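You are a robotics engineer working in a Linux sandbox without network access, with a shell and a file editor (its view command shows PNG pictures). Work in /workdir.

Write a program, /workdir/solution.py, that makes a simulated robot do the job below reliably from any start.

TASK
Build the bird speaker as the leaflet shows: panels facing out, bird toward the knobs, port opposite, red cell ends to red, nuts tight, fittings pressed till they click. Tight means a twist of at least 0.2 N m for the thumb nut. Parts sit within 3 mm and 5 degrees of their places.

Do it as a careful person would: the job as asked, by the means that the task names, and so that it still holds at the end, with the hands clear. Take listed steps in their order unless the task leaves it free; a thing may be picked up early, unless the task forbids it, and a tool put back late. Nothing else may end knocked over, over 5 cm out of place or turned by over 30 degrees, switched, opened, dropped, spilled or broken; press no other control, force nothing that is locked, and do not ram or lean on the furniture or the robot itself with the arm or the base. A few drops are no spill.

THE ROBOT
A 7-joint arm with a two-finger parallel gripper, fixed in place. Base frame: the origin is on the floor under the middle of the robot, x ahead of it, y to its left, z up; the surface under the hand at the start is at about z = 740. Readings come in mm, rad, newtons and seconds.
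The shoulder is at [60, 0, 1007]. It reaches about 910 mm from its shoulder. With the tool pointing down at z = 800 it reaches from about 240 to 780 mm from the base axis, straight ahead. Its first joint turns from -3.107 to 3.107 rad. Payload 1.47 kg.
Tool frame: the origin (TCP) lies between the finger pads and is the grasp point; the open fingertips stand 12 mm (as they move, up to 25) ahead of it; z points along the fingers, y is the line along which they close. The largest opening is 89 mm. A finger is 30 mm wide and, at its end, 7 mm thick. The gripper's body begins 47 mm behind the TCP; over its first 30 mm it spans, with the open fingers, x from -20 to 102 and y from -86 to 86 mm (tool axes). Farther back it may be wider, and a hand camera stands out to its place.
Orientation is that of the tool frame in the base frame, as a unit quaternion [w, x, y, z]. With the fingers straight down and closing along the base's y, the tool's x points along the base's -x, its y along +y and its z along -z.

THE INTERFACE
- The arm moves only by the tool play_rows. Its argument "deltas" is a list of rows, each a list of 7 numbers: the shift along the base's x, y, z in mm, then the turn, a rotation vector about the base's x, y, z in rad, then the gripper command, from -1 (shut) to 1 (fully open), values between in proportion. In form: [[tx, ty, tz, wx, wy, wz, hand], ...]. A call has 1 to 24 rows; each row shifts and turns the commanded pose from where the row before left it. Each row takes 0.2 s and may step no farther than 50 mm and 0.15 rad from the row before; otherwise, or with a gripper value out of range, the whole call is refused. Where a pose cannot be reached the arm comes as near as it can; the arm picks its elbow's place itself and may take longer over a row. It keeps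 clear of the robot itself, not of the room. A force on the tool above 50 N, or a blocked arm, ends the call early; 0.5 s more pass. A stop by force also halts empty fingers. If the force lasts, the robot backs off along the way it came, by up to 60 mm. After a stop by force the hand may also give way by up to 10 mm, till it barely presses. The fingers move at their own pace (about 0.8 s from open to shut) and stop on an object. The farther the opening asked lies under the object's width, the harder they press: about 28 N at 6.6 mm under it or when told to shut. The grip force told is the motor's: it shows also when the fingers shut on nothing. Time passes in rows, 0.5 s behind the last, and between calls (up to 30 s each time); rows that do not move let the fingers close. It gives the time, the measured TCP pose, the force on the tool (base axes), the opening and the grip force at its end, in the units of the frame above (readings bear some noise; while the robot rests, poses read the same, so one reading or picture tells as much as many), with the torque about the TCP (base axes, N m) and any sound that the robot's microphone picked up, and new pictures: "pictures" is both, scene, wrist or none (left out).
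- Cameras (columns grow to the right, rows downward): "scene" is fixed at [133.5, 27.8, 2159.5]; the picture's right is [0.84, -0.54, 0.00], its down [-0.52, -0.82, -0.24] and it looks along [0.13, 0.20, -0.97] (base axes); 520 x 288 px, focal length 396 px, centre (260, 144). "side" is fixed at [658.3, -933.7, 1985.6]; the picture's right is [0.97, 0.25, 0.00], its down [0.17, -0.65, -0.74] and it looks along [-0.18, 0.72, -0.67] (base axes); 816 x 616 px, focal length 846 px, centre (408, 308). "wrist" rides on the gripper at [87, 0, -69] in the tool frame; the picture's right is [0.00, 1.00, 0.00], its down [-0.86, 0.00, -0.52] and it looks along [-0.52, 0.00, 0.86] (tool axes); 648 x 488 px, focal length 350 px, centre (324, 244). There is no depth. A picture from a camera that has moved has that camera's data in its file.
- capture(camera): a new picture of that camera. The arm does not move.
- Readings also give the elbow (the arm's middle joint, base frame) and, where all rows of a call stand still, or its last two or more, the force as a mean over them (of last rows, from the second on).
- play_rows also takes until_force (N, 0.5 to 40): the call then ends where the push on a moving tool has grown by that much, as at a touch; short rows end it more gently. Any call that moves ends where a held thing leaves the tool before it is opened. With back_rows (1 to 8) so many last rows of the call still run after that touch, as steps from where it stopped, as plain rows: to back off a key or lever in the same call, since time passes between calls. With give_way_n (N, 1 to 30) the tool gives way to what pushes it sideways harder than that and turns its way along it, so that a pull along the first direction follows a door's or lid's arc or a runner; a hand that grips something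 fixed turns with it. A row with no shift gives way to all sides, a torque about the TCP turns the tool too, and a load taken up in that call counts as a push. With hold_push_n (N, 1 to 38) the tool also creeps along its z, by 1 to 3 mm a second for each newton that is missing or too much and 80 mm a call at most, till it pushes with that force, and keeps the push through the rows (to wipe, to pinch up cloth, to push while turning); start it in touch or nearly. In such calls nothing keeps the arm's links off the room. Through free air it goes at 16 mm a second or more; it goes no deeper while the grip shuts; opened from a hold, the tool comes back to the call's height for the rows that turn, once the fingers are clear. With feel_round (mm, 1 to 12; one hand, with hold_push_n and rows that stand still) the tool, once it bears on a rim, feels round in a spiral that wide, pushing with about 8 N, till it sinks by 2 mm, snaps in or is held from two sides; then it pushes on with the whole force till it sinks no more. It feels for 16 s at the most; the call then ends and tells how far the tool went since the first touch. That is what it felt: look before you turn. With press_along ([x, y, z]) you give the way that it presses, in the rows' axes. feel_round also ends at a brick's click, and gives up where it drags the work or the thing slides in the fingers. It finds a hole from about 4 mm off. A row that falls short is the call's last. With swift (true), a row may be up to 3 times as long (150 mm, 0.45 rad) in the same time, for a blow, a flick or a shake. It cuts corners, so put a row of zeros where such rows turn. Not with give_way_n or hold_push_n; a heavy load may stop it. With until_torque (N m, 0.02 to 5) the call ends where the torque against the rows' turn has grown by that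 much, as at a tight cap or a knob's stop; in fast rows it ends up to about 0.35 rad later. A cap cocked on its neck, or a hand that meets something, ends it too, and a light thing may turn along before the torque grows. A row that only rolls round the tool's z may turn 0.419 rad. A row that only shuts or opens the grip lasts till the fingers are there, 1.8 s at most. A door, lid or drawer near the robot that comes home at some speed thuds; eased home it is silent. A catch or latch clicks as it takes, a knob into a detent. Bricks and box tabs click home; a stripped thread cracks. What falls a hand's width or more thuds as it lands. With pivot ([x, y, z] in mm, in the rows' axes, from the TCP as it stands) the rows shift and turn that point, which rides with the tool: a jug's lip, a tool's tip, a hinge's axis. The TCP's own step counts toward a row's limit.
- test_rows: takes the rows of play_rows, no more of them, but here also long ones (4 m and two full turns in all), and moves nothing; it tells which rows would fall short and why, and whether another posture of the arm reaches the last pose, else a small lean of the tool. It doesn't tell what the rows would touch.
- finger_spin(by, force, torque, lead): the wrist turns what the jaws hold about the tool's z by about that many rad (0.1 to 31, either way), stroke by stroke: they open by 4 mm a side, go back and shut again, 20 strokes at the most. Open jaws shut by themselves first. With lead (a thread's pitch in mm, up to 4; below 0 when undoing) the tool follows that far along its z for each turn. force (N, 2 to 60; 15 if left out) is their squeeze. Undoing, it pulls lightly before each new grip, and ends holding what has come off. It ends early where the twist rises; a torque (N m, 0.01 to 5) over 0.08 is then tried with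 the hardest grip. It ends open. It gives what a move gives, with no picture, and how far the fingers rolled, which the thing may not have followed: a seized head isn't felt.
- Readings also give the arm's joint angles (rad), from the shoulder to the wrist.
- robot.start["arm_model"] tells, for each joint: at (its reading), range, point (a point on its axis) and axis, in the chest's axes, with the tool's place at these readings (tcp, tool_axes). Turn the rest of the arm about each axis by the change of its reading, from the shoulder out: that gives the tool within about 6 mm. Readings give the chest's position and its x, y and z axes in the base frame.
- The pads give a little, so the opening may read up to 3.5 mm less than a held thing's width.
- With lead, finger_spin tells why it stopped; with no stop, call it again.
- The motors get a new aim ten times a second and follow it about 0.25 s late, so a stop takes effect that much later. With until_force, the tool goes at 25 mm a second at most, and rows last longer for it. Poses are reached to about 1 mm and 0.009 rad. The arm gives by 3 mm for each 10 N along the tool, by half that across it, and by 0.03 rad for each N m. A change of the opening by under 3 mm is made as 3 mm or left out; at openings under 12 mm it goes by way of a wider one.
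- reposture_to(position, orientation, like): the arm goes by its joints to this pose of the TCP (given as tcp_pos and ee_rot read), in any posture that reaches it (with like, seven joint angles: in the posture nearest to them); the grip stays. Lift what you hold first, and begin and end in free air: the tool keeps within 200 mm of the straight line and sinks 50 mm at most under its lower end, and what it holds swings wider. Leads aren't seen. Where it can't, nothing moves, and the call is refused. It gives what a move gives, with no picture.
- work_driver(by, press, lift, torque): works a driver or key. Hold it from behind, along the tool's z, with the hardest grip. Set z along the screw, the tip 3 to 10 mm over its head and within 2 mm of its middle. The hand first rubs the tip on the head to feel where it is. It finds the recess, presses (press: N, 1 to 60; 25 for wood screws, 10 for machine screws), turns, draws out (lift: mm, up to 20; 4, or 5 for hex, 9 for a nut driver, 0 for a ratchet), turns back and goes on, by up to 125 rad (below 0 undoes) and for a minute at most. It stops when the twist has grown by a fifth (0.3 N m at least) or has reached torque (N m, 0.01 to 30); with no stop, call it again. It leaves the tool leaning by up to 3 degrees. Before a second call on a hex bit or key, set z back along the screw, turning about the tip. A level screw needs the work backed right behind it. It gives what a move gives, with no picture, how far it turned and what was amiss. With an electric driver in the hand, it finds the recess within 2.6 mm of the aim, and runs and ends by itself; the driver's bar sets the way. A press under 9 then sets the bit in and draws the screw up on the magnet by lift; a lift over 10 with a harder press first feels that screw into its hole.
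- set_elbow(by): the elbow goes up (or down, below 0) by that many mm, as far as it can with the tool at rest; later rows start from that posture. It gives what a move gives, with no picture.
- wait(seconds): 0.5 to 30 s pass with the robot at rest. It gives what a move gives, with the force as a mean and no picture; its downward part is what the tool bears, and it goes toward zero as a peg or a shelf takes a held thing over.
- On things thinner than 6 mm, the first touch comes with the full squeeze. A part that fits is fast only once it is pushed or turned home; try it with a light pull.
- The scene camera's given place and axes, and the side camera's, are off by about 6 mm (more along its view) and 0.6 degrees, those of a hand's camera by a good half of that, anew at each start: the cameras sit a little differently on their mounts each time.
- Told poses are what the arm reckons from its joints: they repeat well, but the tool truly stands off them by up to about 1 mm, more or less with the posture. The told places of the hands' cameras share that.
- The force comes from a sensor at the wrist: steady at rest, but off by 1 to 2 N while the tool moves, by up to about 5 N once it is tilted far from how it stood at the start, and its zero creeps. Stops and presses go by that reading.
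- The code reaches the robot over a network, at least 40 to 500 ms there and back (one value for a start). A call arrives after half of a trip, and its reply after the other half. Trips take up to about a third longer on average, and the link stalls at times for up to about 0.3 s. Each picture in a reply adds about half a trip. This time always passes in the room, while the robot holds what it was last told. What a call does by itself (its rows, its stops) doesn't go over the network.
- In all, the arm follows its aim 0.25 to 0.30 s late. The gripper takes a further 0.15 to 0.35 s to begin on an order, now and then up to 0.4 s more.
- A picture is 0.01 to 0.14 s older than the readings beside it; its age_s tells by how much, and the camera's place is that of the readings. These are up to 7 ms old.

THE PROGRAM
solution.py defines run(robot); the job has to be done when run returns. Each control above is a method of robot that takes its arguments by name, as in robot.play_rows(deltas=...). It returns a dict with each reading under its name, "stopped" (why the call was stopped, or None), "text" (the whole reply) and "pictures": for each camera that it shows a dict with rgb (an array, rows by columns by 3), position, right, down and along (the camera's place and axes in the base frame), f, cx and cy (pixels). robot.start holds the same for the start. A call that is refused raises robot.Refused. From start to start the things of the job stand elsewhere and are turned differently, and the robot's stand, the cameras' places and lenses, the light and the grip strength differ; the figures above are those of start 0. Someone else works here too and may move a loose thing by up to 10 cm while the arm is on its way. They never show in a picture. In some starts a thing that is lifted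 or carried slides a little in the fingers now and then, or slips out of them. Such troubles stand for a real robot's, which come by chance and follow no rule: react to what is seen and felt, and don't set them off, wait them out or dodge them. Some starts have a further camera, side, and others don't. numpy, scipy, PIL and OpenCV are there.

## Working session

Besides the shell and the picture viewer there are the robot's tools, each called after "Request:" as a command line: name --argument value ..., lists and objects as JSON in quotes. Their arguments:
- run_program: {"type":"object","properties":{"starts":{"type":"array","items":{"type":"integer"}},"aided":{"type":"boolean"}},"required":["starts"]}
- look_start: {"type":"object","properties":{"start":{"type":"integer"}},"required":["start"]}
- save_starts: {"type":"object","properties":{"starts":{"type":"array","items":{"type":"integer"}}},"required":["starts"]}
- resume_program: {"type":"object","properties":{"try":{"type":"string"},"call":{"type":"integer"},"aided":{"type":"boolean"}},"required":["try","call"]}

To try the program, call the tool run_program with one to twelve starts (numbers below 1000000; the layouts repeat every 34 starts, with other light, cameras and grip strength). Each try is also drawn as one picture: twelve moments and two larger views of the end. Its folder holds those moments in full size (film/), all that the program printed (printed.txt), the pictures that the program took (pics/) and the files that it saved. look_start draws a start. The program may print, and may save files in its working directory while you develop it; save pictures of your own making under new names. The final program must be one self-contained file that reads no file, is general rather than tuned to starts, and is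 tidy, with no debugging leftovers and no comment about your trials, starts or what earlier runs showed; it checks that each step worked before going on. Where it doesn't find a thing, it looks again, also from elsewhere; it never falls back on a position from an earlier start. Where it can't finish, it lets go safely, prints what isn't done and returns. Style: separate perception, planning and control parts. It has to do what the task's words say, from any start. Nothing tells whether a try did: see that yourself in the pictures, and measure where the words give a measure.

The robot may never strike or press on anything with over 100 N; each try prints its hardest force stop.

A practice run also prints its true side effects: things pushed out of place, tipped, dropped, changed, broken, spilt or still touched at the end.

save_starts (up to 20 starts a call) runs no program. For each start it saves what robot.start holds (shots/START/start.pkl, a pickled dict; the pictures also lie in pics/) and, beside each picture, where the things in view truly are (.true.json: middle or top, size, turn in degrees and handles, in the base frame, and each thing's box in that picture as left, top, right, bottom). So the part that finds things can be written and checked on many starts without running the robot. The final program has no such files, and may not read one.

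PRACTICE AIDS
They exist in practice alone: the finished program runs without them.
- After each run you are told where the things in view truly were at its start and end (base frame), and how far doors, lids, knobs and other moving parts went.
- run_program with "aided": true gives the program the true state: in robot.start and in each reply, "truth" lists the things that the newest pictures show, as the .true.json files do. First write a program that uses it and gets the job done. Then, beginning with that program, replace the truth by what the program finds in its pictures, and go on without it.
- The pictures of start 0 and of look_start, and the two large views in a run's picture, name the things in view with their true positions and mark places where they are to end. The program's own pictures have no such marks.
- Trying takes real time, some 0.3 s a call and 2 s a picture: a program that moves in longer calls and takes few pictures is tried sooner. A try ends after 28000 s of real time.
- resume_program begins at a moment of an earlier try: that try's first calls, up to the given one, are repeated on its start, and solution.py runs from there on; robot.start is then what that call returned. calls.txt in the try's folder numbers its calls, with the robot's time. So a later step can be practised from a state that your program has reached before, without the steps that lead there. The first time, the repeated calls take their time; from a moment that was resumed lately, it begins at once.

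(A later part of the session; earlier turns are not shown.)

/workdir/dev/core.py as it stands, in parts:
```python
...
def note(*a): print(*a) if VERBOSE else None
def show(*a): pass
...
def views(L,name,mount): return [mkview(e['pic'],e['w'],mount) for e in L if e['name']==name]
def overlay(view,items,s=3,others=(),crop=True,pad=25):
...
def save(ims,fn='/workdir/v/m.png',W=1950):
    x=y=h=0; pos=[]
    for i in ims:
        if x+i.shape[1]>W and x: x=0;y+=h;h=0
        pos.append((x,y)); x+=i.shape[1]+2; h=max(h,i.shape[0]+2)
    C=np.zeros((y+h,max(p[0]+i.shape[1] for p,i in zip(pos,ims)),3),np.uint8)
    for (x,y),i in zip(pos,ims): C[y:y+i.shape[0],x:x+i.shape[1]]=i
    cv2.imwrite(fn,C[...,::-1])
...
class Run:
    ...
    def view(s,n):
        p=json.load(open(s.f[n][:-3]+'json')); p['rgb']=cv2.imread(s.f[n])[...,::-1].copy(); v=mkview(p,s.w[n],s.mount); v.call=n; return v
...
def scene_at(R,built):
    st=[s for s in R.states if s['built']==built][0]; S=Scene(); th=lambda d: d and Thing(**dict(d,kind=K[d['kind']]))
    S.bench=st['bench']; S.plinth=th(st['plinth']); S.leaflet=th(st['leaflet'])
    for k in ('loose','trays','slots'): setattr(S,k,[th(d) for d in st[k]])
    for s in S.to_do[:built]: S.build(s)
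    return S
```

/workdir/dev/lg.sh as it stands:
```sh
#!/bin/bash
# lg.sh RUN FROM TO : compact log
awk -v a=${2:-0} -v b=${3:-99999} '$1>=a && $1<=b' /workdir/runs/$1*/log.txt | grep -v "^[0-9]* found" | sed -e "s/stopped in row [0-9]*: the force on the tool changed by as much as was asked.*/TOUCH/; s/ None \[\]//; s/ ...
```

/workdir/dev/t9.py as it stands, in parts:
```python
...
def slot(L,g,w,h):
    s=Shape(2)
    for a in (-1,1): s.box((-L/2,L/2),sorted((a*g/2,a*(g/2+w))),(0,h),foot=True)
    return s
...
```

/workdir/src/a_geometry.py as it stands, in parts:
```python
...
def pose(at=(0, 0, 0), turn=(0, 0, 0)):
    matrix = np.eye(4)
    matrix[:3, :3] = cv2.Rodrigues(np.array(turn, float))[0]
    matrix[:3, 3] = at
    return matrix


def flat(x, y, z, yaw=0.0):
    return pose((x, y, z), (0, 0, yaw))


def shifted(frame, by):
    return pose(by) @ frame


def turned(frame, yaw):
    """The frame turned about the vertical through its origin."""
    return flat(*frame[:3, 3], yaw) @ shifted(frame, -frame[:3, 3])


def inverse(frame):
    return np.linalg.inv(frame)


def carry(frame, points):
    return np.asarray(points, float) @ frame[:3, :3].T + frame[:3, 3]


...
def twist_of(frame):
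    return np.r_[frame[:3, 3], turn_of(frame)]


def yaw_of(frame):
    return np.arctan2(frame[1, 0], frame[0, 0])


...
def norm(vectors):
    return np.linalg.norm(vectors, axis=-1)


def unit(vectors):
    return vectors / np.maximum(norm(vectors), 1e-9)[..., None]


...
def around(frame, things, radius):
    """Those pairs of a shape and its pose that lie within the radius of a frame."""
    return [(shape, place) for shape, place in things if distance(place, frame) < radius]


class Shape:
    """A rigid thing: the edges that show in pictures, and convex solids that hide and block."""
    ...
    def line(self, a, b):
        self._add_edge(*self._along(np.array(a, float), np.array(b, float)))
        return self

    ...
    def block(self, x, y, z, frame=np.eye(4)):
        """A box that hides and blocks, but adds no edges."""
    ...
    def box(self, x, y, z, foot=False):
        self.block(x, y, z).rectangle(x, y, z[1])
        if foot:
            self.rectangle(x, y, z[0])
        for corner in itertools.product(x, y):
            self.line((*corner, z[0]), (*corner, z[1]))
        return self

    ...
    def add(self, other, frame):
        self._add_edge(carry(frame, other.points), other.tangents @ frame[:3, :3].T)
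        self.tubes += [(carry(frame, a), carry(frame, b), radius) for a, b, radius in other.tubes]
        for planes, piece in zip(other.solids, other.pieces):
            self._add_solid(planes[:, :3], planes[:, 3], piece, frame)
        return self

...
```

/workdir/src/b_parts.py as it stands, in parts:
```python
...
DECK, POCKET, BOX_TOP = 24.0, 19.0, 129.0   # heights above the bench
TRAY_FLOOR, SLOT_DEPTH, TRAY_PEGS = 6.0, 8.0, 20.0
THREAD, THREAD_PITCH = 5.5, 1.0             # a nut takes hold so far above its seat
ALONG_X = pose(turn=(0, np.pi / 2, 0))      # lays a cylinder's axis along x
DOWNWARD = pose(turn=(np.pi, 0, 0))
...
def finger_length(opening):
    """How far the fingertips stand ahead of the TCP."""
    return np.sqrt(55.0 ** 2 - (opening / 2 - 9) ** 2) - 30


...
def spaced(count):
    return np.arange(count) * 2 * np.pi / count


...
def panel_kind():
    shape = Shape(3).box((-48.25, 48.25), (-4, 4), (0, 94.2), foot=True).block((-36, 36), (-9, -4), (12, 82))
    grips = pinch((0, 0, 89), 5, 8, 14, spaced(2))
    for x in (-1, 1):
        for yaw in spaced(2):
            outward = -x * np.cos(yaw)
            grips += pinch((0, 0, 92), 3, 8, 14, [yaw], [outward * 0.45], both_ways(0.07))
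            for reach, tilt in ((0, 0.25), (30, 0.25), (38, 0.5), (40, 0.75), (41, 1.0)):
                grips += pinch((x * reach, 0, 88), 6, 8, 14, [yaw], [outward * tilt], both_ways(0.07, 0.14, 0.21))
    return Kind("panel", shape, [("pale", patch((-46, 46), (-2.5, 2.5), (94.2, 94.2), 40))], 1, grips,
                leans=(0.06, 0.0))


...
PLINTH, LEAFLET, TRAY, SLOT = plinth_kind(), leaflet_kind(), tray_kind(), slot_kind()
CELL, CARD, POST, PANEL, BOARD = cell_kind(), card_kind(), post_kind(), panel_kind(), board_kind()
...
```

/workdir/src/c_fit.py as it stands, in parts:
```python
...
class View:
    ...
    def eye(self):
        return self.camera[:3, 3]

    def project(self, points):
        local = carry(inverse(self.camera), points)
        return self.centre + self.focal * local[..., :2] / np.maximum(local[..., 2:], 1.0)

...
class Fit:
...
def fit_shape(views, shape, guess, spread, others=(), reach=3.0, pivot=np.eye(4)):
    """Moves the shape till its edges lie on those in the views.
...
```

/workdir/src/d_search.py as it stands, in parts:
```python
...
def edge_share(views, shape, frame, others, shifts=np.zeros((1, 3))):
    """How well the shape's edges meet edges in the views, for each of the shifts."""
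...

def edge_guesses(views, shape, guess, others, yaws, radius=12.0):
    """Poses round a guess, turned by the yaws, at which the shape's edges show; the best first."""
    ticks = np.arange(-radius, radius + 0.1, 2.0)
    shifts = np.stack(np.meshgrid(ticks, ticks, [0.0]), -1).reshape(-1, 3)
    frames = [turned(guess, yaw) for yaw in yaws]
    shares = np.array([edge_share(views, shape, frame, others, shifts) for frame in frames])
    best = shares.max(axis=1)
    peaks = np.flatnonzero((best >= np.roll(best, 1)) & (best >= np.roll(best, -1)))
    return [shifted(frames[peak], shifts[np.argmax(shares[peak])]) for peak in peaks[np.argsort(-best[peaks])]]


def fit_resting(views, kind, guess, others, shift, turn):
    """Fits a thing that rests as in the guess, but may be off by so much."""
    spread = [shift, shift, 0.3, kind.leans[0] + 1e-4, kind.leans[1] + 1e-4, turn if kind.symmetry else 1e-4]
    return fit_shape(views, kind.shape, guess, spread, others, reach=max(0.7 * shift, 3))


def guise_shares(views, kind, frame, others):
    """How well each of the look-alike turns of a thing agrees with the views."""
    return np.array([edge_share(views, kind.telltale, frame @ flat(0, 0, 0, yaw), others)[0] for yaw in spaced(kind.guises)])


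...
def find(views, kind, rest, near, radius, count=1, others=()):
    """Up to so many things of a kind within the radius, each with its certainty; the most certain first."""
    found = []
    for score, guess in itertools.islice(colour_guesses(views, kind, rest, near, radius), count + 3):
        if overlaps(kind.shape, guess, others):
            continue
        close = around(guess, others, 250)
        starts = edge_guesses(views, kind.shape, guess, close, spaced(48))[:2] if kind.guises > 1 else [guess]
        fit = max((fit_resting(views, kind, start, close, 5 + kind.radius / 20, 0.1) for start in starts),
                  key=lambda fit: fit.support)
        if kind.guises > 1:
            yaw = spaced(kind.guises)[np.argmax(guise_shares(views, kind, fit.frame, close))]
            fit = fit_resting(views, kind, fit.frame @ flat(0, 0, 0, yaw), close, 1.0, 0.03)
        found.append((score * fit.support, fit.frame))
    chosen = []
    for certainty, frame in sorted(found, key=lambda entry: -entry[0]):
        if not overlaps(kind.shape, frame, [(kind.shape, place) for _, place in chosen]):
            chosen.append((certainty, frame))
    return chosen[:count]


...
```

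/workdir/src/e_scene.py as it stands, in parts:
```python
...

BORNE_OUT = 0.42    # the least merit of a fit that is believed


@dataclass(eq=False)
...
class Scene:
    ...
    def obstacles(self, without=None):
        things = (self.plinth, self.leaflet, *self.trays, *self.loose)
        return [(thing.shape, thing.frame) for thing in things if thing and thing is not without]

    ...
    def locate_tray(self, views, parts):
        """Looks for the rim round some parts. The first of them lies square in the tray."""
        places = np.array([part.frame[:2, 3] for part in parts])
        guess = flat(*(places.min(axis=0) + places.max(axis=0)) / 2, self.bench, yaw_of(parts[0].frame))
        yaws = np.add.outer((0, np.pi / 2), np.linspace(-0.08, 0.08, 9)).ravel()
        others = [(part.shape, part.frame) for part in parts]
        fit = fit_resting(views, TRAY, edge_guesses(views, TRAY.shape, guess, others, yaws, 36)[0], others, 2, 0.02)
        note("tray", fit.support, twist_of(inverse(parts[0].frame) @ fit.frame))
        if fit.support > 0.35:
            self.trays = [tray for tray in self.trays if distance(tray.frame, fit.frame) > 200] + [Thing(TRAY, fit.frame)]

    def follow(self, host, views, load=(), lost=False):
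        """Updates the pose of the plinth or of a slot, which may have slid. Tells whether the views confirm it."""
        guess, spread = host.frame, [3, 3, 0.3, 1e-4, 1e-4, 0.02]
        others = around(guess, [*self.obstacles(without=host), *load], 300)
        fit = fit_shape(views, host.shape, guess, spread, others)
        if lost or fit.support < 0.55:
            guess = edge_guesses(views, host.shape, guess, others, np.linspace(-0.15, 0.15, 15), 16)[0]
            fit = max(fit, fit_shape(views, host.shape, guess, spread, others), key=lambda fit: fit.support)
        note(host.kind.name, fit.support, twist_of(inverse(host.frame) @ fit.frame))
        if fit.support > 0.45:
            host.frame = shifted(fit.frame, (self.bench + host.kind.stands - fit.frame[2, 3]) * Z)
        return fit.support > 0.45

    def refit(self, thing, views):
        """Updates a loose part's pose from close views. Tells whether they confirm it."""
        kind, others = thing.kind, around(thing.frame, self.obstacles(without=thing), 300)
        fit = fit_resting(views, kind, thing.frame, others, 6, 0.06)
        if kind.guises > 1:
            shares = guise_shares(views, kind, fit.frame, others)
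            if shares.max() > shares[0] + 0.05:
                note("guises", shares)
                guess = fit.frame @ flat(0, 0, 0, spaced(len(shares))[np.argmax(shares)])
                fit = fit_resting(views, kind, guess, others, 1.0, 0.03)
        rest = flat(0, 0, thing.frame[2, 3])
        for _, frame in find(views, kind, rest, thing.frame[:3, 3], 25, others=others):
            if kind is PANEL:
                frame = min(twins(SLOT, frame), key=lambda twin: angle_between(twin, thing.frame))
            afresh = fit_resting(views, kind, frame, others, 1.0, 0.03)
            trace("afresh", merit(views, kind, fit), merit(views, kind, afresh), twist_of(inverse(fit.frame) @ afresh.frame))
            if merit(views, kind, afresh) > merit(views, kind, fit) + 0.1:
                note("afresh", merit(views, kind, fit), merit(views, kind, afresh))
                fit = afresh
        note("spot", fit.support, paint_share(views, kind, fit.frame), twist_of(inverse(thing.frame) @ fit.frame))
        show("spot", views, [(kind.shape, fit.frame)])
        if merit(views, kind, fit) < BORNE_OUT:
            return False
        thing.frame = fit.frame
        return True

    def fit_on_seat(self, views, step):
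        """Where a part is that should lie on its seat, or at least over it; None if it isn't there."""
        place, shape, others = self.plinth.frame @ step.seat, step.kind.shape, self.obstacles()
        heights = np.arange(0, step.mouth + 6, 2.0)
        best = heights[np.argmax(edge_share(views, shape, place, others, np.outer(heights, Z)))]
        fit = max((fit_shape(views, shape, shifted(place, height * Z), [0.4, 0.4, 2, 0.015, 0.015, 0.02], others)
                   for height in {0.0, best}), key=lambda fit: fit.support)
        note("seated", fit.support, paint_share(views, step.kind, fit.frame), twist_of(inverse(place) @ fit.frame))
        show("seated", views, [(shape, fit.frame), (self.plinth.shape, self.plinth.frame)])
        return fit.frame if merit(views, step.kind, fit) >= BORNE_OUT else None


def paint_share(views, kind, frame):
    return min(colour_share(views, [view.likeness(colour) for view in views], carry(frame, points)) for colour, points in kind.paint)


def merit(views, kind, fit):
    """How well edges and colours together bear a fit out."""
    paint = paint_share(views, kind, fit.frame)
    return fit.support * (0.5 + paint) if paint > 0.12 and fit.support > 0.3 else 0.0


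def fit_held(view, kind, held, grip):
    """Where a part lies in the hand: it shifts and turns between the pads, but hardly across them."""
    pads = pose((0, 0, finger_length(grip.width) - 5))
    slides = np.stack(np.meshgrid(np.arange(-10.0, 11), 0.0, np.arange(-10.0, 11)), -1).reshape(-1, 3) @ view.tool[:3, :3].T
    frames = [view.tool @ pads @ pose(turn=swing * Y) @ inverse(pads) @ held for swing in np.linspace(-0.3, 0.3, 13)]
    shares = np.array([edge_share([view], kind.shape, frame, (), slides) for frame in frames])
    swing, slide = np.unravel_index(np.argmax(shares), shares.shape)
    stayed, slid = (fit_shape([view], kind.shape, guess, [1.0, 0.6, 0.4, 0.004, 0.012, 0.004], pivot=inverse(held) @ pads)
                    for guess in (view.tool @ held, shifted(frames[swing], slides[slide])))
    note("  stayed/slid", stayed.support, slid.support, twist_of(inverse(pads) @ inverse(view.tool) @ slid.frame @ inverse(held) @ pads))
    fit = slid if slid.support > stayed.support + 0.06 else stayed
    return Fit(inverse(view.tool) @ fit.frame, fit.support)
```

View /workdir/v/m.png

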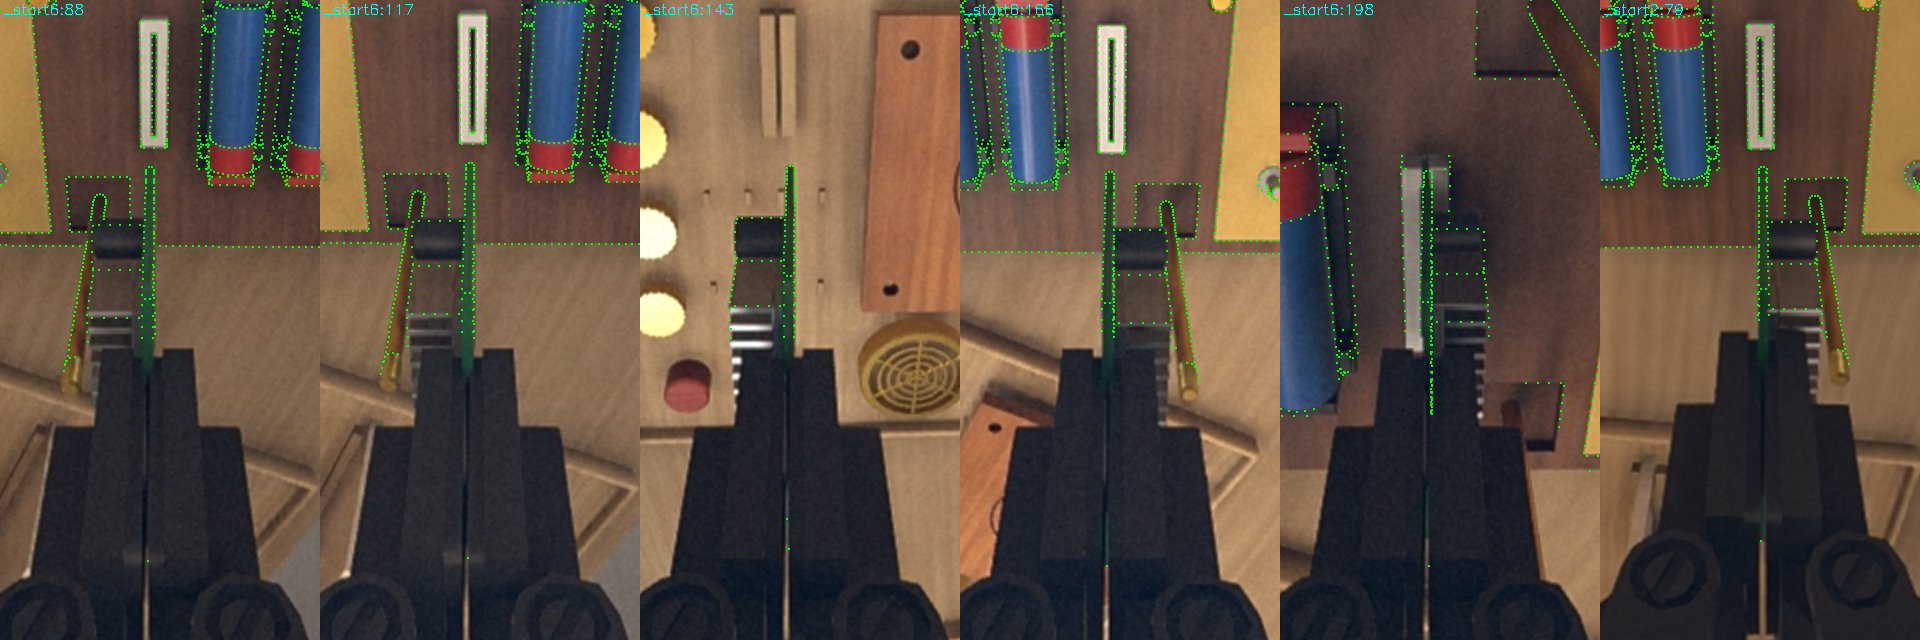

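```bash
cd /workdir && cat > dev/sl.py <<'E'
# slides of held things, from the truth
exec(open('/workdir/dev/core.py').read())
import re
for s in sys.argv[1:]:
    R=Run(s); T=dict(R.truth); print('--',s); ref=None; holds=0
    for l in open(R.d+'/replies.txt'):
        n=int(l.split()[0]); m=re.search(r't: ([\d.]+) \| tcp_pos: (\[[^\]]*\]) \| ee_rot: (\[[^\]]*\]) \| force: (\[[^\]]*\]).*width: ([\d.]+) \| grip_force: ([\d.]+)',l)
        if not m or n not in T: continue
        tool=pose(eval(m[2]),Rotation.from_quat(np.roll(eval(m[3]),-1)).as_rotvec()); F=np.array(eval(m[4]))
        if 'left the tool' in l: print(n,'LEFT',ref and ref[0],'after',ref and n-ref[2],'calls')
        if float(m[6])<15 or float(m[5])<1: ref=None; continue
        if ref is None:
            t=min(T[n],key=lambda t:norm(np.array(t[1:3])-tool[:2,3])+.2*abs(t[3]-tool[2,3]))
            if norm(np.array(t[1:3])-tool[:2,3])>48 or t[0].startswith('speaker') or abs(float(m[5])-25.4)<.7 and not t[0].startswith('corner'): continue
            ref=[t[0],carry(inverse(tool),t[1:4]),n,F]; holds+=1; continue
        C=[carry(inverse(tool),t[1:4]) for t in T[n] if t[0]==ref[0]]
        if not C: continue
        c=min(C,key=lambda c:norm(c-ref[1])); d=c-ref[1]
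        if 2<norm(d)<30:
            if norm(F)<3 and norm(ref[3])<3 and 'hold_push' not in l: print(n,ref[0],'call +%d'%(n-ref[2]),'tool',d.round(1),'base',(tool[:3,:3]@d).round(1),re.search(r'\d+ rows \[[^\]]*\]',l)[0][:38])
            ref[1]=c
        ref[3]=F
    print('holds',holds)
E
python3 dev/sl.py 019_start1 019_start2 019_start3 019_start4 019_start6 019_start7 | sed 's/  */ /g' | head -70
```

```text
-- 019_start1
196 port pane call +1 tool [-0.5 -2.1 0.1] base [-1.1 -1.9 0.1] 3 rows [ 0. 0. 15. 0. -0. 0.]
227 bird pane call +1 tool [ 0.3 -2.9 -0.2] base [-2.2 -1.9 0.1] 3 rows [ 0. 0. 15. 0. -0. -0.]
432 corner po call +1 tool [ -0.5 -0.4 -19.8] base [-0.7 -0.5 19.8] 2 rows [ 0.52 0.17 -19.27 0.01 -
433 corner po call +2 tool [-0. 0.1 -2.8] base [ 0.1 -0.1 2.8] 2 rows [-0.08 0.04 -2.59 0. 0. 
435 corner po call +4 tool [-0.8 0.4 -2.1] base [ 0. -0.9 2.1] 9 rows [ 0. 0. -13.5 -0. -0. 
465 corner po call +1 tool [ 0.5 -1.5 -18.7] base [-1.1 1.2 18.7] 2 rows [ 0.61 -0.37 -18.88 0. -
466 corner po call +2 tool [-1. 0.2 -2.9] base [-0.2 -1. 2.9] 2 rows [ 0.11 0.34 -2.4 0. -0. 
467 corner po call +3 tool [ 0.1 0.3 -2.2] base [0.3 0. 2.2] 9 rows [ 0. 0. -13.5 -0. -0. 
496 corner po call +1 tool [ 1. -0.4 -18. ] base [ 0.2 0.9 18. ] 2 rows [ 0.23 -0.11 -18.7 0. -
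497 corner po call +2 tool [-0.3 -0.1 -3. ] base [-0.3 -0.2 3. ] 2 rows [-0.12 0.31 -2.73 0. -0. 
499 corner po call +4 tool [-2.2 -0.1 0.1] base [-1.4 -1.7 -0.1] 2 rows [ 0.13 0.14 0.12 0. -0. 
501 corner po call +6 tool [2. 0.2 0.8] base [ 1.4 1.5 -0.8] 2 rows [ 0.03 -0.36 0.12 -0. 0. 
502 corner po call +7 tool [-0.6 0.1 -3.6] base [-0.3 -0.6 3.6] 10 rows [ 0. 0. -15. -0. -0. 0.
504 corner po call +9 tool [ 0.5 -0.1 -2. ] base [0.2 0.4 2. ] 2 rows [-0.3 0.08 -1.56 0. -0. 
530 corner po call +2 tool [ -1.1 -0.1 -18.4] base [-0.5 -1.1 18.4] 2 rows [ 0.47 1.15 -18.6 -0. -
531 corner po call +3 tool [ 0.1 -0.3 -2.2] base [-0.2 0.2 2.2] 2 rows [-0. -0.14 -2.39 -0. -0. 
534 corner po call +6 tool [-0.2 0.3 -5. ] base [ 0.2 -0.3 5. ] 9 rows [ 0. 0. -13.5 -0. -0. 
holds 19
-- 019_start2
216 port pane call +5 tool [ 1.9 -0.9 0.8] base [ 2.1 -0.5 -0.3] 2 rows [ 0.43 0.85 -3.02 -0. -0. 
447 corner po call +1 tool [ -4.2 -0.6 -18.8] base [-3.5 -3.7 18.6] 2 rows [ -0.31 -0.74 -19. 0.04 -
448 corner po call +2 tool [-0.3 0.4 -2.6] base [ 0. -0.6 2.6] 2 rows [ 0.1 0.32 -2.74 -0. 0. 
449 corner po call +3 tool [ 0.6 -0.5 -4. ] base [-0.1 0.6 4. ] 10 rows [ 0. 0. -15. -0. 0. -0.
481 corner po call +1 tool [ -0.1 -1.3 -18.4] base [-1.1 0.7 18.4] 2 rows [ 0.69 -0.24 -18.86 0. -
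482 corner po call +2 tool [-0.2 0. -3.4] base [-0.1 -0.2 3.4] 2 rows [-0.22 0.29 -2.65 0. -0. 
487 corner po call +7 tool [ 0.6 0.1 -4.9] base [0.4 0.4 4.9] 9 rows [ 0. 0. -13.5 -0. 0. 
516 corner po call +1 tool [ 0.7 -0.8 -18.6] base [-0.3 1.1 18.6] 2 rows [ -0.05 -0.45 -18.94 0. -
517 corner po call +2 tool [-0.4 1.5 -2.9] base [ 1. -1.2 2.9] 2 rows [-0.2 0.27 -2.66 0. -0. 
518 corner po call +3 tool [-0.2 -0.6 -4.9] base [-0.6 0.1 4.9] 9 rows [ 0. 0. -13.5 -0. 0. 
541 corner po call +1 tool [ -0.2 -0.9 -18.9] base [-1. 0.4 18.9] 2 rows [ 0.22 -0.19 -18.81 0. -
542 corner po call +2 tool [-1.2 0.9 -2. ] base [-0. -1.5 2. ] 2 rows [ 0.28 -0.16 -2.25 0. -0. 
544 corner po call +4 tool [ 0.9 -1.9 0. ] base [-1. 1.8 -0. ] 2 rows [-0.02 -0.23 0. -0. -0. 
547 corner po call +7 tool [-0.4 0.8 -5.2] base [ 0.4 -0.9 5.2] 9 rows [ 0. 0. -13.5 0. 0. 
holds 21
-- 019_start3
26 battery c call +3 tool [-1.4 1.3 -0.6] base [ 1.4 -1.3 0.6] 5 rows [-53.28 44.91 -0.06 0. 
83 amplifier call +9 tool [-1.3 1.9 0.1] base [ 2. -1.1 -0.1] 7 rows [ 0. 0. -10.5 0. -0. 
221 bird pane call +1 tool [-0.5 3.2 0.5] base [-2.5 -2. -0.5] 3 rows [ 0. 0. 15. -0. 0. -0.]
224 bird pane call +4 tool [-0. 1.9 -0.7] base [1.9 0.1 0.7] 2 rows [ 0.43 -3.06 -35.01 0.1 
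251 bird pane call +31 tool [-1.6 -0.6 -1.1] base [ 0.7 -1.6 1.1] 8 rows [-68.9 22.88 14.86 -0.12 -
284 bird pane call +64 tool [-2.5 -0.1 -0.5] base [2.2 1.2 0.5] 12 rows [ 55.68 -102.35 0.32 0.
285 bird pane call +65 tool [ 2.3 0.4 -0.2] base [1.9 1.4 0.2] 24 rows [15.85 49.19 0.22 0. -0. 
287 bird pane call +67 tool [-2.2 -0. 0.2] base [ 2. -0.7 -0.1] 24 rows [-113.46 28.1 -6.5 0.
402 corner po call +1 tool [ 0.8 -0.4 -18.6] base [ 0. 0.7 18.6] 2 rows [ -0.04 0.07 -18.82 0. -
403 corner po call +2 tool [-0.4 0.9 -2.2] base [ 0.7 -0.8 2.2] 2 rows [-0.22 0.37 -2.42 0. -0. 
406 corner po call +5 tool [-0.6 -0.7 -5.4] base [-0.9 -0.2 5.4] 9 rows [ 0. 0. -13.5 0. -0. 
433 corner po call +1 tool [ 1.9 -1.1 -18.1] base [-0.2 2.1 18.1] 2 rows [ 0.14 -1.29 -18.9 0. -
434 corner po call +2 tool [-0.3 0.3 -2.8] base [ 0.1 -0.4 2.8] 2 rows [ 0. 0.36 -2.6 0. -0. 
435 corner po call +3 tool [-0.1 0. -5.8] base [-0. -0.1 5.8] 9 rows [ 0. 0. -13.5 -0. 0. 
457 corner po call +1 tool [ -0.3 -1.4 -19.2] base [-1.4 -0.1 19.2] 2 rows [ 0.86 0.17 -19.13 0. -
458 corner po call +2 tool [-0.2 0. -2.6] base [-0. -0.2 2.6] 2 rows [-0.11 0.12 -2.76 0. -0. 
459 corner po call +3 tool [ 0.8 0.6 -5.3] base [0.8 0.6 5.3] 9 rows [ 0. 0. -13.5 -0. -0. 
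holds 20
-- 019_start4
71 amplifier call +3 tool [-0.9 0.4 2.5] base [ 0.3 -1. -2.5] 5 rows [ 0.26 0.23 -126.07 -0. 
102 corner po call +2 tool [-0.4 0.3 2.9] base [ 0.2 -0.4 -2.9] 17 rows [177.11 -29.25 141.09 0. 
103 corner po call +3 tool [-0.1 -0.1 2.2] base [-0.1 -0.1 -2.2] 2 rows [ 0.27 0.39 -15.78 -0.01 
198 port pane call +2 tool [-0.6 -0.1 6.6] base [-0.4 -0.5 -6.6] 24 rows [ 188.24 -169.71 140.82 0.
256 rosette p call +1 tool [-3.7 0. 10.6] base [ 1.1 -0.2 -11.2] 3 rows [ 0. 0. 15. 0. -0. -0.]
282 rosette p call +27 tool [-2.3 -2.1 0.4] base [ 0.2 -3.1 -0.1] 10 rows [-72.64 78.42 25.12 -0.31 
303 rosette p call +48 tool [ 0. -0.2 2.7] base [-0.2 -0.1 -2.7] 8 rows [-59.65 85.42 29.48 -0.16 -
306 rosette p call +51 tool [ 1.2 -0.5 4.6] base [ 1.2 0.5 -4.6] 8 rows [ 3.81 15.76 0.1 0. 0. 
361 rosette p call +106 tool [-0.8 2. -1. ] base [-0.3 2.2 1. ] 12 rows [ 62.65 -100.77 -0.05 0.
387 rosette p call +132 tool [-0.1 -1.9 1.1] base [-1.2 1.5 -1. ] 11 rows [ 343.23 -155.39 -0.06 -0.
holds 10
-- 019_start6
75 LEFT amplifier after 1 calls
87 amplifier call +2 tool [-0.8 -0.5 3.7] base [-0.9 0.2 -3.7] 24 rows [-75.96 121.68 141.18 0.01 
114 amplifier call +29 tool [ 1. -2.5 -0.4] base [-2.7 -0.4 0.3] 24 rows [-26.42 22.59 63.41 -0.01 
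```

```bash
cd /workdir && sed -i "s/if norm(np.array(t\[1:3\])-tool\[:2,3\])>48 or/if tool[2,3]>885 or norm(np.array(t[1:3])-tool[:2,3])>48 or/" dev/sl.py && python3 dev/sl.py 019_start6 019_start7 018_start1 018_start2 018_start3 018_start4 018_start6 018_start7 2>&1| sed 's/  */ /g' | head -50; python3 - <<'E'
exec(open('/workdir/dev/core.py').read())
R=Run('019_start6'); import re
T=dict(R.truth)
for l in open(R.d+'/replies.txt'):
    n=int(l.split()[0])
    if 163<=n<=173 or n in (179,190,192):
        p=eval(re.search(r'tcp_pos: (\[[^\]]*\])',l)[1]); c=[t for t in T[n] if t[0].startswith('ampl')][0]; print(n,c[1:],round(p[2]-c[3],1),end='; ')
E
```

```text
-- 019_start6
75 LEFT amplifier after 1 calls
87 amplifier call +2 tool [-0.8 -0.5 3.7] base [-0.9 0.2 -3.7] 24 rows [-75.96 121.68 141.18 0.01 
114 amplifier call +29 tool [ 1. -2.5 -0.4] base [-2.7 -0.4 0.3] 24 rows [-26.42 22.59 63.41 -0.01 
142 amplifier call +57 tool [-1.1 -1. 2.5] base [-0.8 1.2 -2.5] 12 rows [133.55 80.15 40.77 -0.26 
196 amplifier call +33 tool [1.2 0.3 4.9] base [-0.8 0.9 -4.9] 24 rows [-29.78 37.57 -59.77 0. 
242 corner po call +2 tool [ 0.4 -0.6 6.2] base [-0.4 0.6 -6.2] 19 rows [ 344.95 -185.32 141.53 -0.
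317 corner po call +2 tool [0.6 1.1 1.9] base [-1. -1.1 -1.8] 24 rows [ 159.77 -256.05 141.47 -0.
688 corner po call +1 tool [ 0.2 -0.3 -2.1] base [-0.2 0.3 2.1] 2 rows [ 0.04 -0.57 -2.48 0. -0. 
691 corner po call +4 tool [ 0.1 -0.5 -11.9] base [-0.4 0.3 11.9] 11 rows [ 0. 0. -16.5 -0. 0. 
holds 18
-- 019_start7
234 bird pane call +2 tool [ 2.2 -1.6 -0.3] base [-0.3 2.7 -0.3] 24 rows [ 260.96 -291.48 141.82 -0.
276 bird pane call +44 tool [-1. 2. -0.3] base [0.4 2.2 0.3] 15 rows [ 49.1 -104.5 0.39 0.
338 bird pane call +2 tool [-0.5 2. -0.5] base [ 1.4 -1.6 0.4] 21 rows [ 169.88 -211.99 141.39 -0.
holds 11
-- 018_start1
holds 1
-- 018_start2
227 port pane call +5 tool [ 1.3 -1.9 -0.4] base [2.1 0.8 0.7] 2 rows [-0.07 -0.02 -2.33 0. -0. 
275 bird pane call +29 tool [ 1.5 -2.2 0.5] base [ 2.1 1.8 -0.5] 16 rows [127.51 95.35 40.52 -0.42 
276 bird pane call +30 tool [-2.1 0.9 0.1] base [ 1.9 -0.6 -1.1] 24 rows [-21.67 -34.77 -21.96 0.78 
holds 9
-- 018_start3
holds 5
-- 018_start4
holds 1
-- 018_start6
holds 0
-- 018_start7
151 corner po call +7 tool [-2.2 -0.4 0.2] base [-1.7 1.4 -0.2] 2 rows [-0.32 -0.22 -0.19 -0. -0. 
199 corner po call +3 tool [2.1 0.8 0.2] base [-1.4 1.8 -0.2] 8 rows [ 46.99 -57.05 -0.04 0. -
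323 bird pane call +80 tool [-1.1 -1.6 -0.7] base [-0.7 1.8 0.7] 16 rows [127.48 92.7 40.55 -0.41 
328 bird pane call +85 tool [-0.2 2.1 -0.2] base [-1.6 1.3 0.1] 7 rows [ 71.42 82.27 -20.68 -0. -
351 bird pane call +108 tool [ 1.6 -2. 0.2] base [-0. 2.6 -0.5] 24 rows [-14.59 67.79 22.45 0.73 
355 bird pane call +112 tool [-1.6 1.6 0.5] base [-0.8 1.8 -1.2] 20 rows [-62.99 -26.62 -22.49 -0.68 
holds 9
163 (565.0, 273.0, 771.0, -52.0, 2) 40.9; 164 (564.0, 272.0, 786.0, -52.0, 2) 40.8; 165 (516.0, 363.0, 928.0, 55.0, 1) 39.8; 166 (461.0, 456.0, 927.0, 156.0, 0) 40.6; 167 (461.0, 456.0, 801.0, 156.0, 0) 40.3; 168 (461.0, 456.0, 799.0, 156.0, 0) 40.3; 169 (461.0, 456.0, 797.0, 156.0, 1) 40.0; 170 (461.0, 456.0, 796.0, 155.0, 1) 40.7; 171 (461.0, 456.0, 797.0, 156.0, 1) 39.9; 172 (461.0, 456.0, 797.0, 156.0, 1) 39.8; 173 (461.0, 457.0, 795.0, 155.0, 4) 40.2; 179 (461.0, 456.0, 796.0, 155.0, 2) 40.5; 190 (460.0, 457.0, 796.0, 155.0, 3) 40.2; 192 (459.0, 458.0, 927.0, 155.0, 0) 39.8; 
```

```bash
cd /workdir && for s in 1 2 3 4 7; do awk '/=====/{k=$4} k=="amplifier" && $2~/aimed|down|round|press|thumb/' runs/019_start$s/log.txt | cut -c1-75 | sed 's/  */ /g; s/row.*//' ; echo; done; W=100 dev/lg.sh 019_start6 168 190; echo; for s in 1 2 3 4 6 7; do awk '/=====/{printf "%s%d ", k, c; k=substr($4,1,2); c=0} $2=="down"{c++} END{print k c}' runs/019_start$s/log.txt; done
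```

```text
77 aimed [0.6 0.0 9.3 | 3 -1 1] [0. 0. 0.] c2 w1.6
78 down [0.4 0.5 7.3 | 2 -2 1] [-0.2 -0.4 1.9] c2 w1.6 
79 round [-0.2 0.3 6.8 | 1 -0 -4] [ 0. -1.4 5.1] c2 w1.6
82 down [-0.5 0.5 7.0 | -1 -1 -2] [-0.3 -0.6 1.8] c2 w1.6 
83 round [-0.1 1.9 4.3 | 4 -3 -19] [-2.6 0.6 5.9] c2 w1.6 the tool went s
87 down [0.0 1.2 4.4 | 1 -5 1] [-1.3 0.7 0.6] c2 w1.6 
93 press [0.3 0.6 0.7 | 8 -1 -2] [-0.9 0.6 11.1] c3 w1.6 heard: snap

81 aimed [-0.2 0.0 9.2 | -1 4 2] [0. 0. 0.] c2 w1.6
82 down [-0.2 0.5 6.8 | -1 4 2] [-0.1 -0.6 1.2] c2 w1.6 
83 round [-0.1 0.7 6.6 | 3 -1 -1] [-0.8 -0.7 3.5] c2 w1.6
84 down [-0.0 0.8 6.6 | 1 -2 -1] [-0.7 -0.6 1.8] c2 w1.6 
85 round [0.1 -0.5 4.0 | 4 -3 -17] [0. 0.4 8. ] c2 w1.6 the tool went sinc
90 down [0.1 -0.6 4.0 | 9 -1 4] [0.2 1.5 0.4] c2 w1.6 
97 press [0.3 -0.3 0.3 | 18 -2 4] [ 1.5 0.2 11.5] c3 w1.6 heard: snap

82 aimed [-0.3 0.1 8.6 | 7 -1 1] [0. 0. 0.] c2 w1.6
83 down [0.6 0.1 6.8 | 7 -1 1] [-0.5 0.1 0.8] c2 w1.6 
84 round [0.7 0.5 6.5 | 5 -2 -8] [-0.7 0.6 3.3] c2 w1.6
85 down [0.7 0.3 6.5 | 2 -2 -8] [-0.4 0.8 1.8] c2 w1.6 
86 round [0.4 -0.6 4.2 | 3 15 17] [-0.9 -4.9 9. ] c2 w1.6 the tool went si
90 down [0.6 -0.2 4.4 | 2 14 1] [-0.1 -0.5 0.7] c2 w1.6 
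94 press [1.4 0.0 1.0 | -3 -2 -2] [ 0.3 -0.8 8.4] c3 w1.6 heard: snap

74 aimed [0.1 0.4 9.7 | 0 -2 2] [0. 0. 0.] c2 w1.5
75 down [-0.7 0.0 7.9 | -0 1 2] [ 0.1 0.3 -3. ] c2 w1.5 
76 round [-0.6 0.3 8.0 | 2 4 -3] [-0.1 0.3 1.2] c2 w1.5
77 down [-0.6 0.0 7.5 | 4 3 -3] [ 0.6 0.8 -2.4] c2 w1.5 
78 round [0.8 1.7 2.4 | 1 -60 13] [-3.8 -7.2 5.3] c2 w1.5 the tool went si
83 down [0.8 1.1 2.4 | -3 -52 6] [-2.3 -1.1 -1.4] c2 w1.5 
89 press [0.7 1.0 -0.4 | 3 -36 3] [-1.9 -1.8 10.9] c3 w1.5 heard: snap

84 aimed [-0.0 -0.3 9.2 | -4 4 0] [0. 0. 0.] c2 w1.5
85 down [1.0 -0.4 7.3 | -5 2 0] [-0.2 -0.2 1.7] c2 w1.5 
86 round [0.6 -0.3 6.4 | -1 5 -4] [-0.4 -0.5 4.1] c2 w1.5
88 down [0.9 -0.4 6.9 | -1 5 -4] [0.1 0.1 2.4] c2 w1.5 
89 round [0.5 0.5 4.7 | -3 1 -13] [-0.4 -2.2 7.5] c2 w1.5 the tool went si
93 down [0.5 0.2 4.7 | -4 -1 0] [0.5 0.5 1.6] c2 w1.5 
101 press [1.1 0.4 0.6 | -7 -10 0] [ 1.7 1.2 12.4] c3 w1.5 heard: snap

168 aimed [-0.0 -0.0 9.1 | 2 -3 2] [0. 0. 0.] c2 w1.6
169 down [-0.1 -0.4 6.8 | 2 -3 2] [-0.3 -0.7 1.1] c2 w1.6 row 6: the force on the tool changed by as
170 round [-0.1 -0.4 6.5 | 1 0 -8] [-1. 0.1 4.9] c2 w1.6
172 down [0.0 -0.4 6.6 | 2 -2 2] [-0.9 0.3 1.3] c2 w1.6 row 4: the force on the tool changed by as m
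173 round [-0.0 -2.9 5.0 | 4 7 -2] [-0. -2.7 7.8] c2 w1.9 the tool went since the first touch: [0.3 
179 down [0.4 -1.5 6.3 | 9 2 -6] [-0.1 -1.6 2. ] c2 w1.6 row 4: the force on the tool changed by as 
180 round [1.0 -2.1 5.9 | 6 6 -4] [-0.3 -2.3 4.1] c2 w1.6
182 down [1.3 -1.5 6.3 | 7 4 -4] [-0.7 -1. 1.5] c2 w1.6 row 4: the force on the tool changed by as m
183 round [1.0 -2.2 5.8 | 9 4 -2] [-1.5 -2.3 3.2] c2 w1.9
187 down [1.0 -1.5 6.0 | 9 4 -2] [-0.8 -1.4 0.8] c2 w1.6 row 4: the force on the tool changed by as 
188 round [1.0 -1.6 5.7 | 8 -0 -4] [-0.7 -1.8 4.5] c2 w1.6
190 down [1.0 -1.7 6.0 | 12 -1 -2] [-0.9 -1.3 1.3] c2 w1.6 row 5: the force on the tool changed by a

0 ce1 ce1 am3 po2 po1 po1 po1 po1 bi14 ro1 ro1 to1 th2 th1 th1 th1 lo1 gr2 kn0
0 ce1 ce1 am3 po1 po1 po1 po2 po1 bi2 ro12 ro3 to1 th1 th1 th1 th1 lo1 gr1 kn1 kn1
0 ce1 ce1 am3 po1 po1 po1 po1 po1 bi14 ro1 ro1 to1 th1 th1 th1 th1 lo1 gr1 kn1 kn1
0 ce2 ce1 am3 po1 po1 po1 po1 po1 bi1 ro12
0 ce1 ce2 am25 po1 po1 po1 po1 po1 bi1 ro1 ro2 to1 th1 th1 th1 th1 lo1 gr1 kn1 kn1
0 ce1 ce1 am3 po1 po1 po1 po1 po1 bi14 ro2
```

```bash
cd /workdir && cp -r src dev/src_v1 && python3 - <<'E'
import re
def sub(f,a,b,c=1):
    s=open(f).read(); assert a in s,(f,a); open(f,'w').write(s.replace(a,b) if c==0 else s.replace(a,b,c))
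B='src/b_parts.py'
sub(B,'''    shape = Shape(3).box((-48.25, 48.25), (-4, 4), (0, 94.2), foot=True).block((-36, 36), (-9, -4), (12, 82))
''','''    shape, ends = Shape(4).box((-48.25, 48.25), (-4, 4), (0, 94.2), foot=True), Shape(0.7)
    for x, z in itertools.product((-48.25, 48.25), (0, 94.2)):
        ends.line((x, -4, z), (x, 4, z))
    shape.add(ends, np.eye(4)).block((-36, 36), (-9, -4), (12, 82))
''')
D='src/d_search.py'
sub(D,'''def edge_guesses(views, shape, guess, others, yaws, radius=12.0):
    """Poses round a guess, turned by the yaws, at which the shape's edges show; the best first."""
    ticks = np.arange(-radius, radius + 0.1, 2.0)
    shifts = np.stack(np.meshgrid(ticks, ticks, [0.0]), -1).reshape(-1, 3)
    frames = [turned(guess, yaw) for yaw in yaws]
''','''def edge_guesses(views, shape, frames, others, radius=12.0, step=2.0):
    """Poses near those of a series at which the shape's edges show; the best first."""
    ticks = np.arange(-radius, radius + 0.1, step)
    shifts = np.stack(np.meshgrid(ticks, ticks, [0.0]), -1).reshape(-1, 3)
''')
sub(D,'''edge_guesses(views, kind.shape, guess, close, spaced(48))[:2] if kind.guises > 1 else [guess]''',
      '''edge_guesses(views, kind.shape, turns(guess, spaced(48)), close)[:2] if kind.guises > 1 else [guess]''')
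sub('src/a_geometry.py','''def inverse(frame):''','''def turns(frame, yaws):
    return [turned(frame, yaw) for yaw in yaws]


def upright(frame):
    return flat(*frame[:3, 3], yaw_of(frame))


def inverse(frame):''')
E_='src/e_scene.py'
sub(E_,'edge_guesses(views, TRAY.shape, guess, others, yaws, 36)','edge_guesses(views, TRAY.shape, turns(guess, yaws), others, 36)')
sub(E_,'edge_guesses(views, host.shape, guess, others, np.linspace(-0.15, 0.15, 15), 16)','edge_guesses(views, host.shape, turns(guess, np.linspace(-0.15, 0.15, 15)), others, 16)')
s=open(E_).read()
a=s.index('    def refit(self, thing, views):'); b=s.index('    def fit_on_seat(')
s=s[:a]+'''    def refit(self, thing, views):
        """Updates a loose part's pose from close views. Tells whether they confirm it."""
        kind, others = thing.kind, around(thing.frame, self.obstacles(without=thing), 300)
        fit = (fit_leaning if kind is PANEL else fit_standing)(views, kind, thing.frame, others)
        note("spot", fit.support, paint_share(views, kind, fit.frame), twist_of(inverse(thing.frame) @ fit.frame))
        show("spot", views, [(kind.shape, fit.frame)])
        if fit.support < CLEAR_EDGES and merit(views, kind, fit) < BORNE_OUT:
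            return False
        thing.frame = fit.frame
        return True

'''+s[b:]
s=s.replace('''BORNE_OUT = 0.42    # the least merit of a fit that is believed
''','''BORNE_OUT = 0.42    # the least merit of a fit that is believed
CLEAR_EDGES = 0.55  # with so much support a loose part is believed even where shadow or sheen hides its colour
''')
a=s.index('def fit_held(')
s=s[:a]+'''def fit_standing(views, kind, guess, others):
    """Fits a part near the guess. It may have been nudged, or be turned to one of its look-alikes."""
    fit = fit_resting(views, kind, guess, others, 6, 0.06)
    if kind.guises > 1:
        shares = guise_shares(views, kind, fit.frame, others)
        if shares.max() > shares[0] + 0.05:
            note("guises", shares)
            fit = fit_resting(views, kind, turned(fit.frame, spaced(len(shares))[np.argmax(shares)]), others, 1.0, 0.03)
    for _, frame in find(views, kind, flat(0, 0, guess[2, 3]), guess[:3, 3], 25, others=others):
        afresh = fit_resting(views, kind, frame, others, 1.0, 0.03)
        if merit(views, kind, afresh) > max(merit(views, kind, fit), 0.5 * fit.support) + 0.1:
            note("afresh", merit(views, kind, fit), merit(views, kind, afresh))
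            fit = afresh
    return fit


def fit_leaning(views, kind, guess, others):
    """Fits a panel near the guess. It may lean either way in its slot."""
    frames = [upright(guess) @ pose(turn=lean * X) for lean in np.linspace(-SLOT_LEAN, SLOT_LEAN, 15)]
    starts = [guess, *edge_guesses(views, kind.shape, frames, others, 21, 1.0)[:3]]
    return max((fit_resting(views, kind, start, others, 2, 0.03) for start in starts), key=lambda fit: fit.support)


def fit_held(view, kind, held, grip):
    """Where a part lies in the hand. It tends to sag; a knock may also shift and turn it between the pads."""
    pads = pose((0, 0, finger_length(grip.width) - 5))
    down = unit(-view.tool[2, :3] * (1, 0, 1))
    axes = pads @ pose(turn=np.arctan2(down[0], down[2]) * Y)
    slides = np.stack(np.meshgrid(np.arange(-10.0, 10.1, 0.5), 0.0, np.arange(-10.0, 14.1, 0.5)), -1).reshape(-1, 3)
    swings = np.linspace(-0.3, 0.3, 21)
    frames = [view.tool @ pads @ pose(turn=swing * Y) @ inverse(pads) @ held for swing in swings]
    shifts = slides @ (view.tool @ axes)[:3, :3].T
    shares = np.array([edge_share([view], kind.shape, frame, (), shifts) for frame in frames])
    oddness = np.add.outer(np.abs(swings) * 40, np.abs(slides[:, 0]) + np.abs(slides[:, 2]) * np.where(slides[:, 2] > 0, 0.15, 1))
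    swing, slide = np.unravel_index(np.argmax(shares - PEN * np.log1p(oddness)), shares.shape)
    fit = fit_shape([view], kind.shape, shifted(frames[swing], shifts[slide]), [0.5, 0.6, 1.0, 0.004, 0.012, 0.004],
                    reach=2.0, pivot=inverse(inverse(view.tool) @ shifted(frames[swing], shifts[slide])) @ axes)
    return Fit(inverse(view.tool) @ fit.frame, fit.support)


PEN = 0.03
'''
open(E_,'w').write(s)
sub(B,'TRAY_FLOOR, SLOT_DEPTH, TRAY_PEGS = 6.0, 8.0, 20.0\n','TRAY_FLOOR, SLOT_DEPTH, TRAY_PEGS = 6.0, 8.0, 20.0\nSLOT_LEAN = 0.14                            # so far a panel can lean in its slot\n')
E
cat > dev/t5.py <<'E'
# panel spots against the truth
exec(open('/workdir/dev/core.py').read())
rng=np.random.default_rng(0); bad=[]
for s in sys.argv[1:]:
    R=Run(s); T=dict(R.truth); out=[]; L=[l.split() for l in open(R.d+'/log.txt')]
    for i,l in enumerate(L):
        if l[1]=='=====': cur=l
        if l[1]=='spot' and 'panel' in cur:
            n=int(l[0]); v=R.view(n); S=scene_at(R,int(cur[2])); front=L[i+1][1]=='panel'
            P=[t for t in T[n] if re.search('pan|ros',t[0]) and t[3]==793]
            t=min(P,key=lambda t:norm(v.project(np.array([*t[1:3],800.]))-(324,210))) if front else min(P,key=lambda t:norm(v.tool[:2,3]-t[1:3]))
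            g=flat(*(np.array(t[1:3])+rng.normal(0,4,2)),S.bench+6,np.radians(t[4])+rng.normal(0,.012))
            others=[o for o in S.obstacles() if o[0] is not PANEL.shape and (o[0] is not POST.shape)]+[(PANEL.shape,flat(*p[1:3],S.bench+6,np.radians(p[4]))) for p in P if p is not t]
            t0=time.time(); f=fit_leaning([v],PANEL,g,others)
            d=carry(inverse(flat(*t[1:4],np.radians(t[4]))),carry(f.frame,(0,0,47))); tilt=np.degrees(np.arccos(f.frame[2,2]))
            ok=abs(d[0])<2 and abs(d[1]-2)<3 and abs(tilt-t[5])<2.5
            out.append('%s%d%s %.2f %.0f,%.0f %.0f/%d'%('' if ok else '**',n,'f' if front else '',f.support,d[0],d[1],tilt,t[5]))
            if not ok and len(bad)<8: bad.append(overlay(v,[(PANEL.shape,f.frame)],2))
    print(s,'%.1fs'%(time.time()-t0),'; '.join(out))
if bad: save(bad)
E
python3 dev/t5.py 019_start1 019_start2 019_start3 019_start4 019_start6 019_start7
```

```text
019_start1 0.3s 187f 0.71 0,4 1/0; 188f 0.67 1,4 1/0; **189f 0.67 -0,6 8/8; **190f 0.64 0,6 3/0; 191 0.62 0,3 0/0; 221 0.61 1,5 8/8; 222 0.52 1,5 8/8; **325 0.52 0,-6 5/7; 331f 0.71 1,3 1/0; **332f 0.74 0,6 8/7; **333 0.62 -0,-2 1/7; 355 0.66 0,3 0/0; 375 0.71 -0,4 0/0; 381f 0.68 -0,4 1/0; 382 0.65 -0,4 0/0
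019_start2 0.2s 203f 0.80 -0,1 1/0; 204f 0.76 -1,2 1/0; 205f 0.73 -0,2 1/0; 206f 0.75 -0,2 7/8; 207 0.72 -1,3 1/0; **231 0.75 -1,-5 1/8; 249 0.73 -1,2 0/1; **274 0.66 -3,2 8/8; 276 0.75 -1,2 8/8; 303 0.68 -0,2 0/0; 304 0.62 -0,2 0/0; **370 0.57 -2,3 8/8; 375f 0.73 -1,3 8/8; **378 0.66 -3,3 7/8; 401 0.75 -1,2 1/0
019_start3 0.3s 188f 0.77 -0,-1 1/0; 189f 0.77 0,-0 1/0; 190f 0.80 -0,-0 1/0; 191f 0.72 0,-0 7/8; 192 0.78 0,0 0/0; 216 0.75 0,0 7/8; **304 0.73 0,7 2/0; 325 0.68 -1,1 0/0; 349 0.78 -0,0 0/0
019_start4 0.3s 187f 0.79 -1,1 1/0; 188f 0.76 -0,2 1/0; 189f 0.77 -0,2 1/0; 190f 0.72 -1,3 7/8; 192 0.68 -1,3 2/0; **218 0.52 -18,7 3/8; 242 0.55 -1,2 8/8; 249f 0.75 -1,3 8/8; 250f 0.71 -2,3 8/8; 251 0.58 -1,2 8/8
019_start6 0.2s **336f 0.79 -0,5 8/8; 337f 0.77 -0,3 1/0; 338f 0.80 -0,4 1/0; 339f 0.77 -0,4 1/0; 340 0.72 1,3 0/0; 361 0.80 0,3 6/8; 387 0.79 0,4 0/0; 408 0.89 -0,4 0/0; 428 0.63 0,3 0/0
019_start7 0.3s 200f 0.76 1,2 1/0; 201f 0.73 0,3 1/0; 202f 0.73 0,1 1/0; 203f 0.70 0,4 7/8; 204 0.69 0,2 0/0; 227 0.66 1,4 8/8; 228 0.73 -0,4 8/8; 328 0.69 0,3 7/7; 329 0.71 0,3 7/7; **353 0.78 -0,-0 4/8; **379 0.60 -0,0 5/8; 409f 0.71 0,4 8/8; 430f 0.69 -0,4 8/8
```

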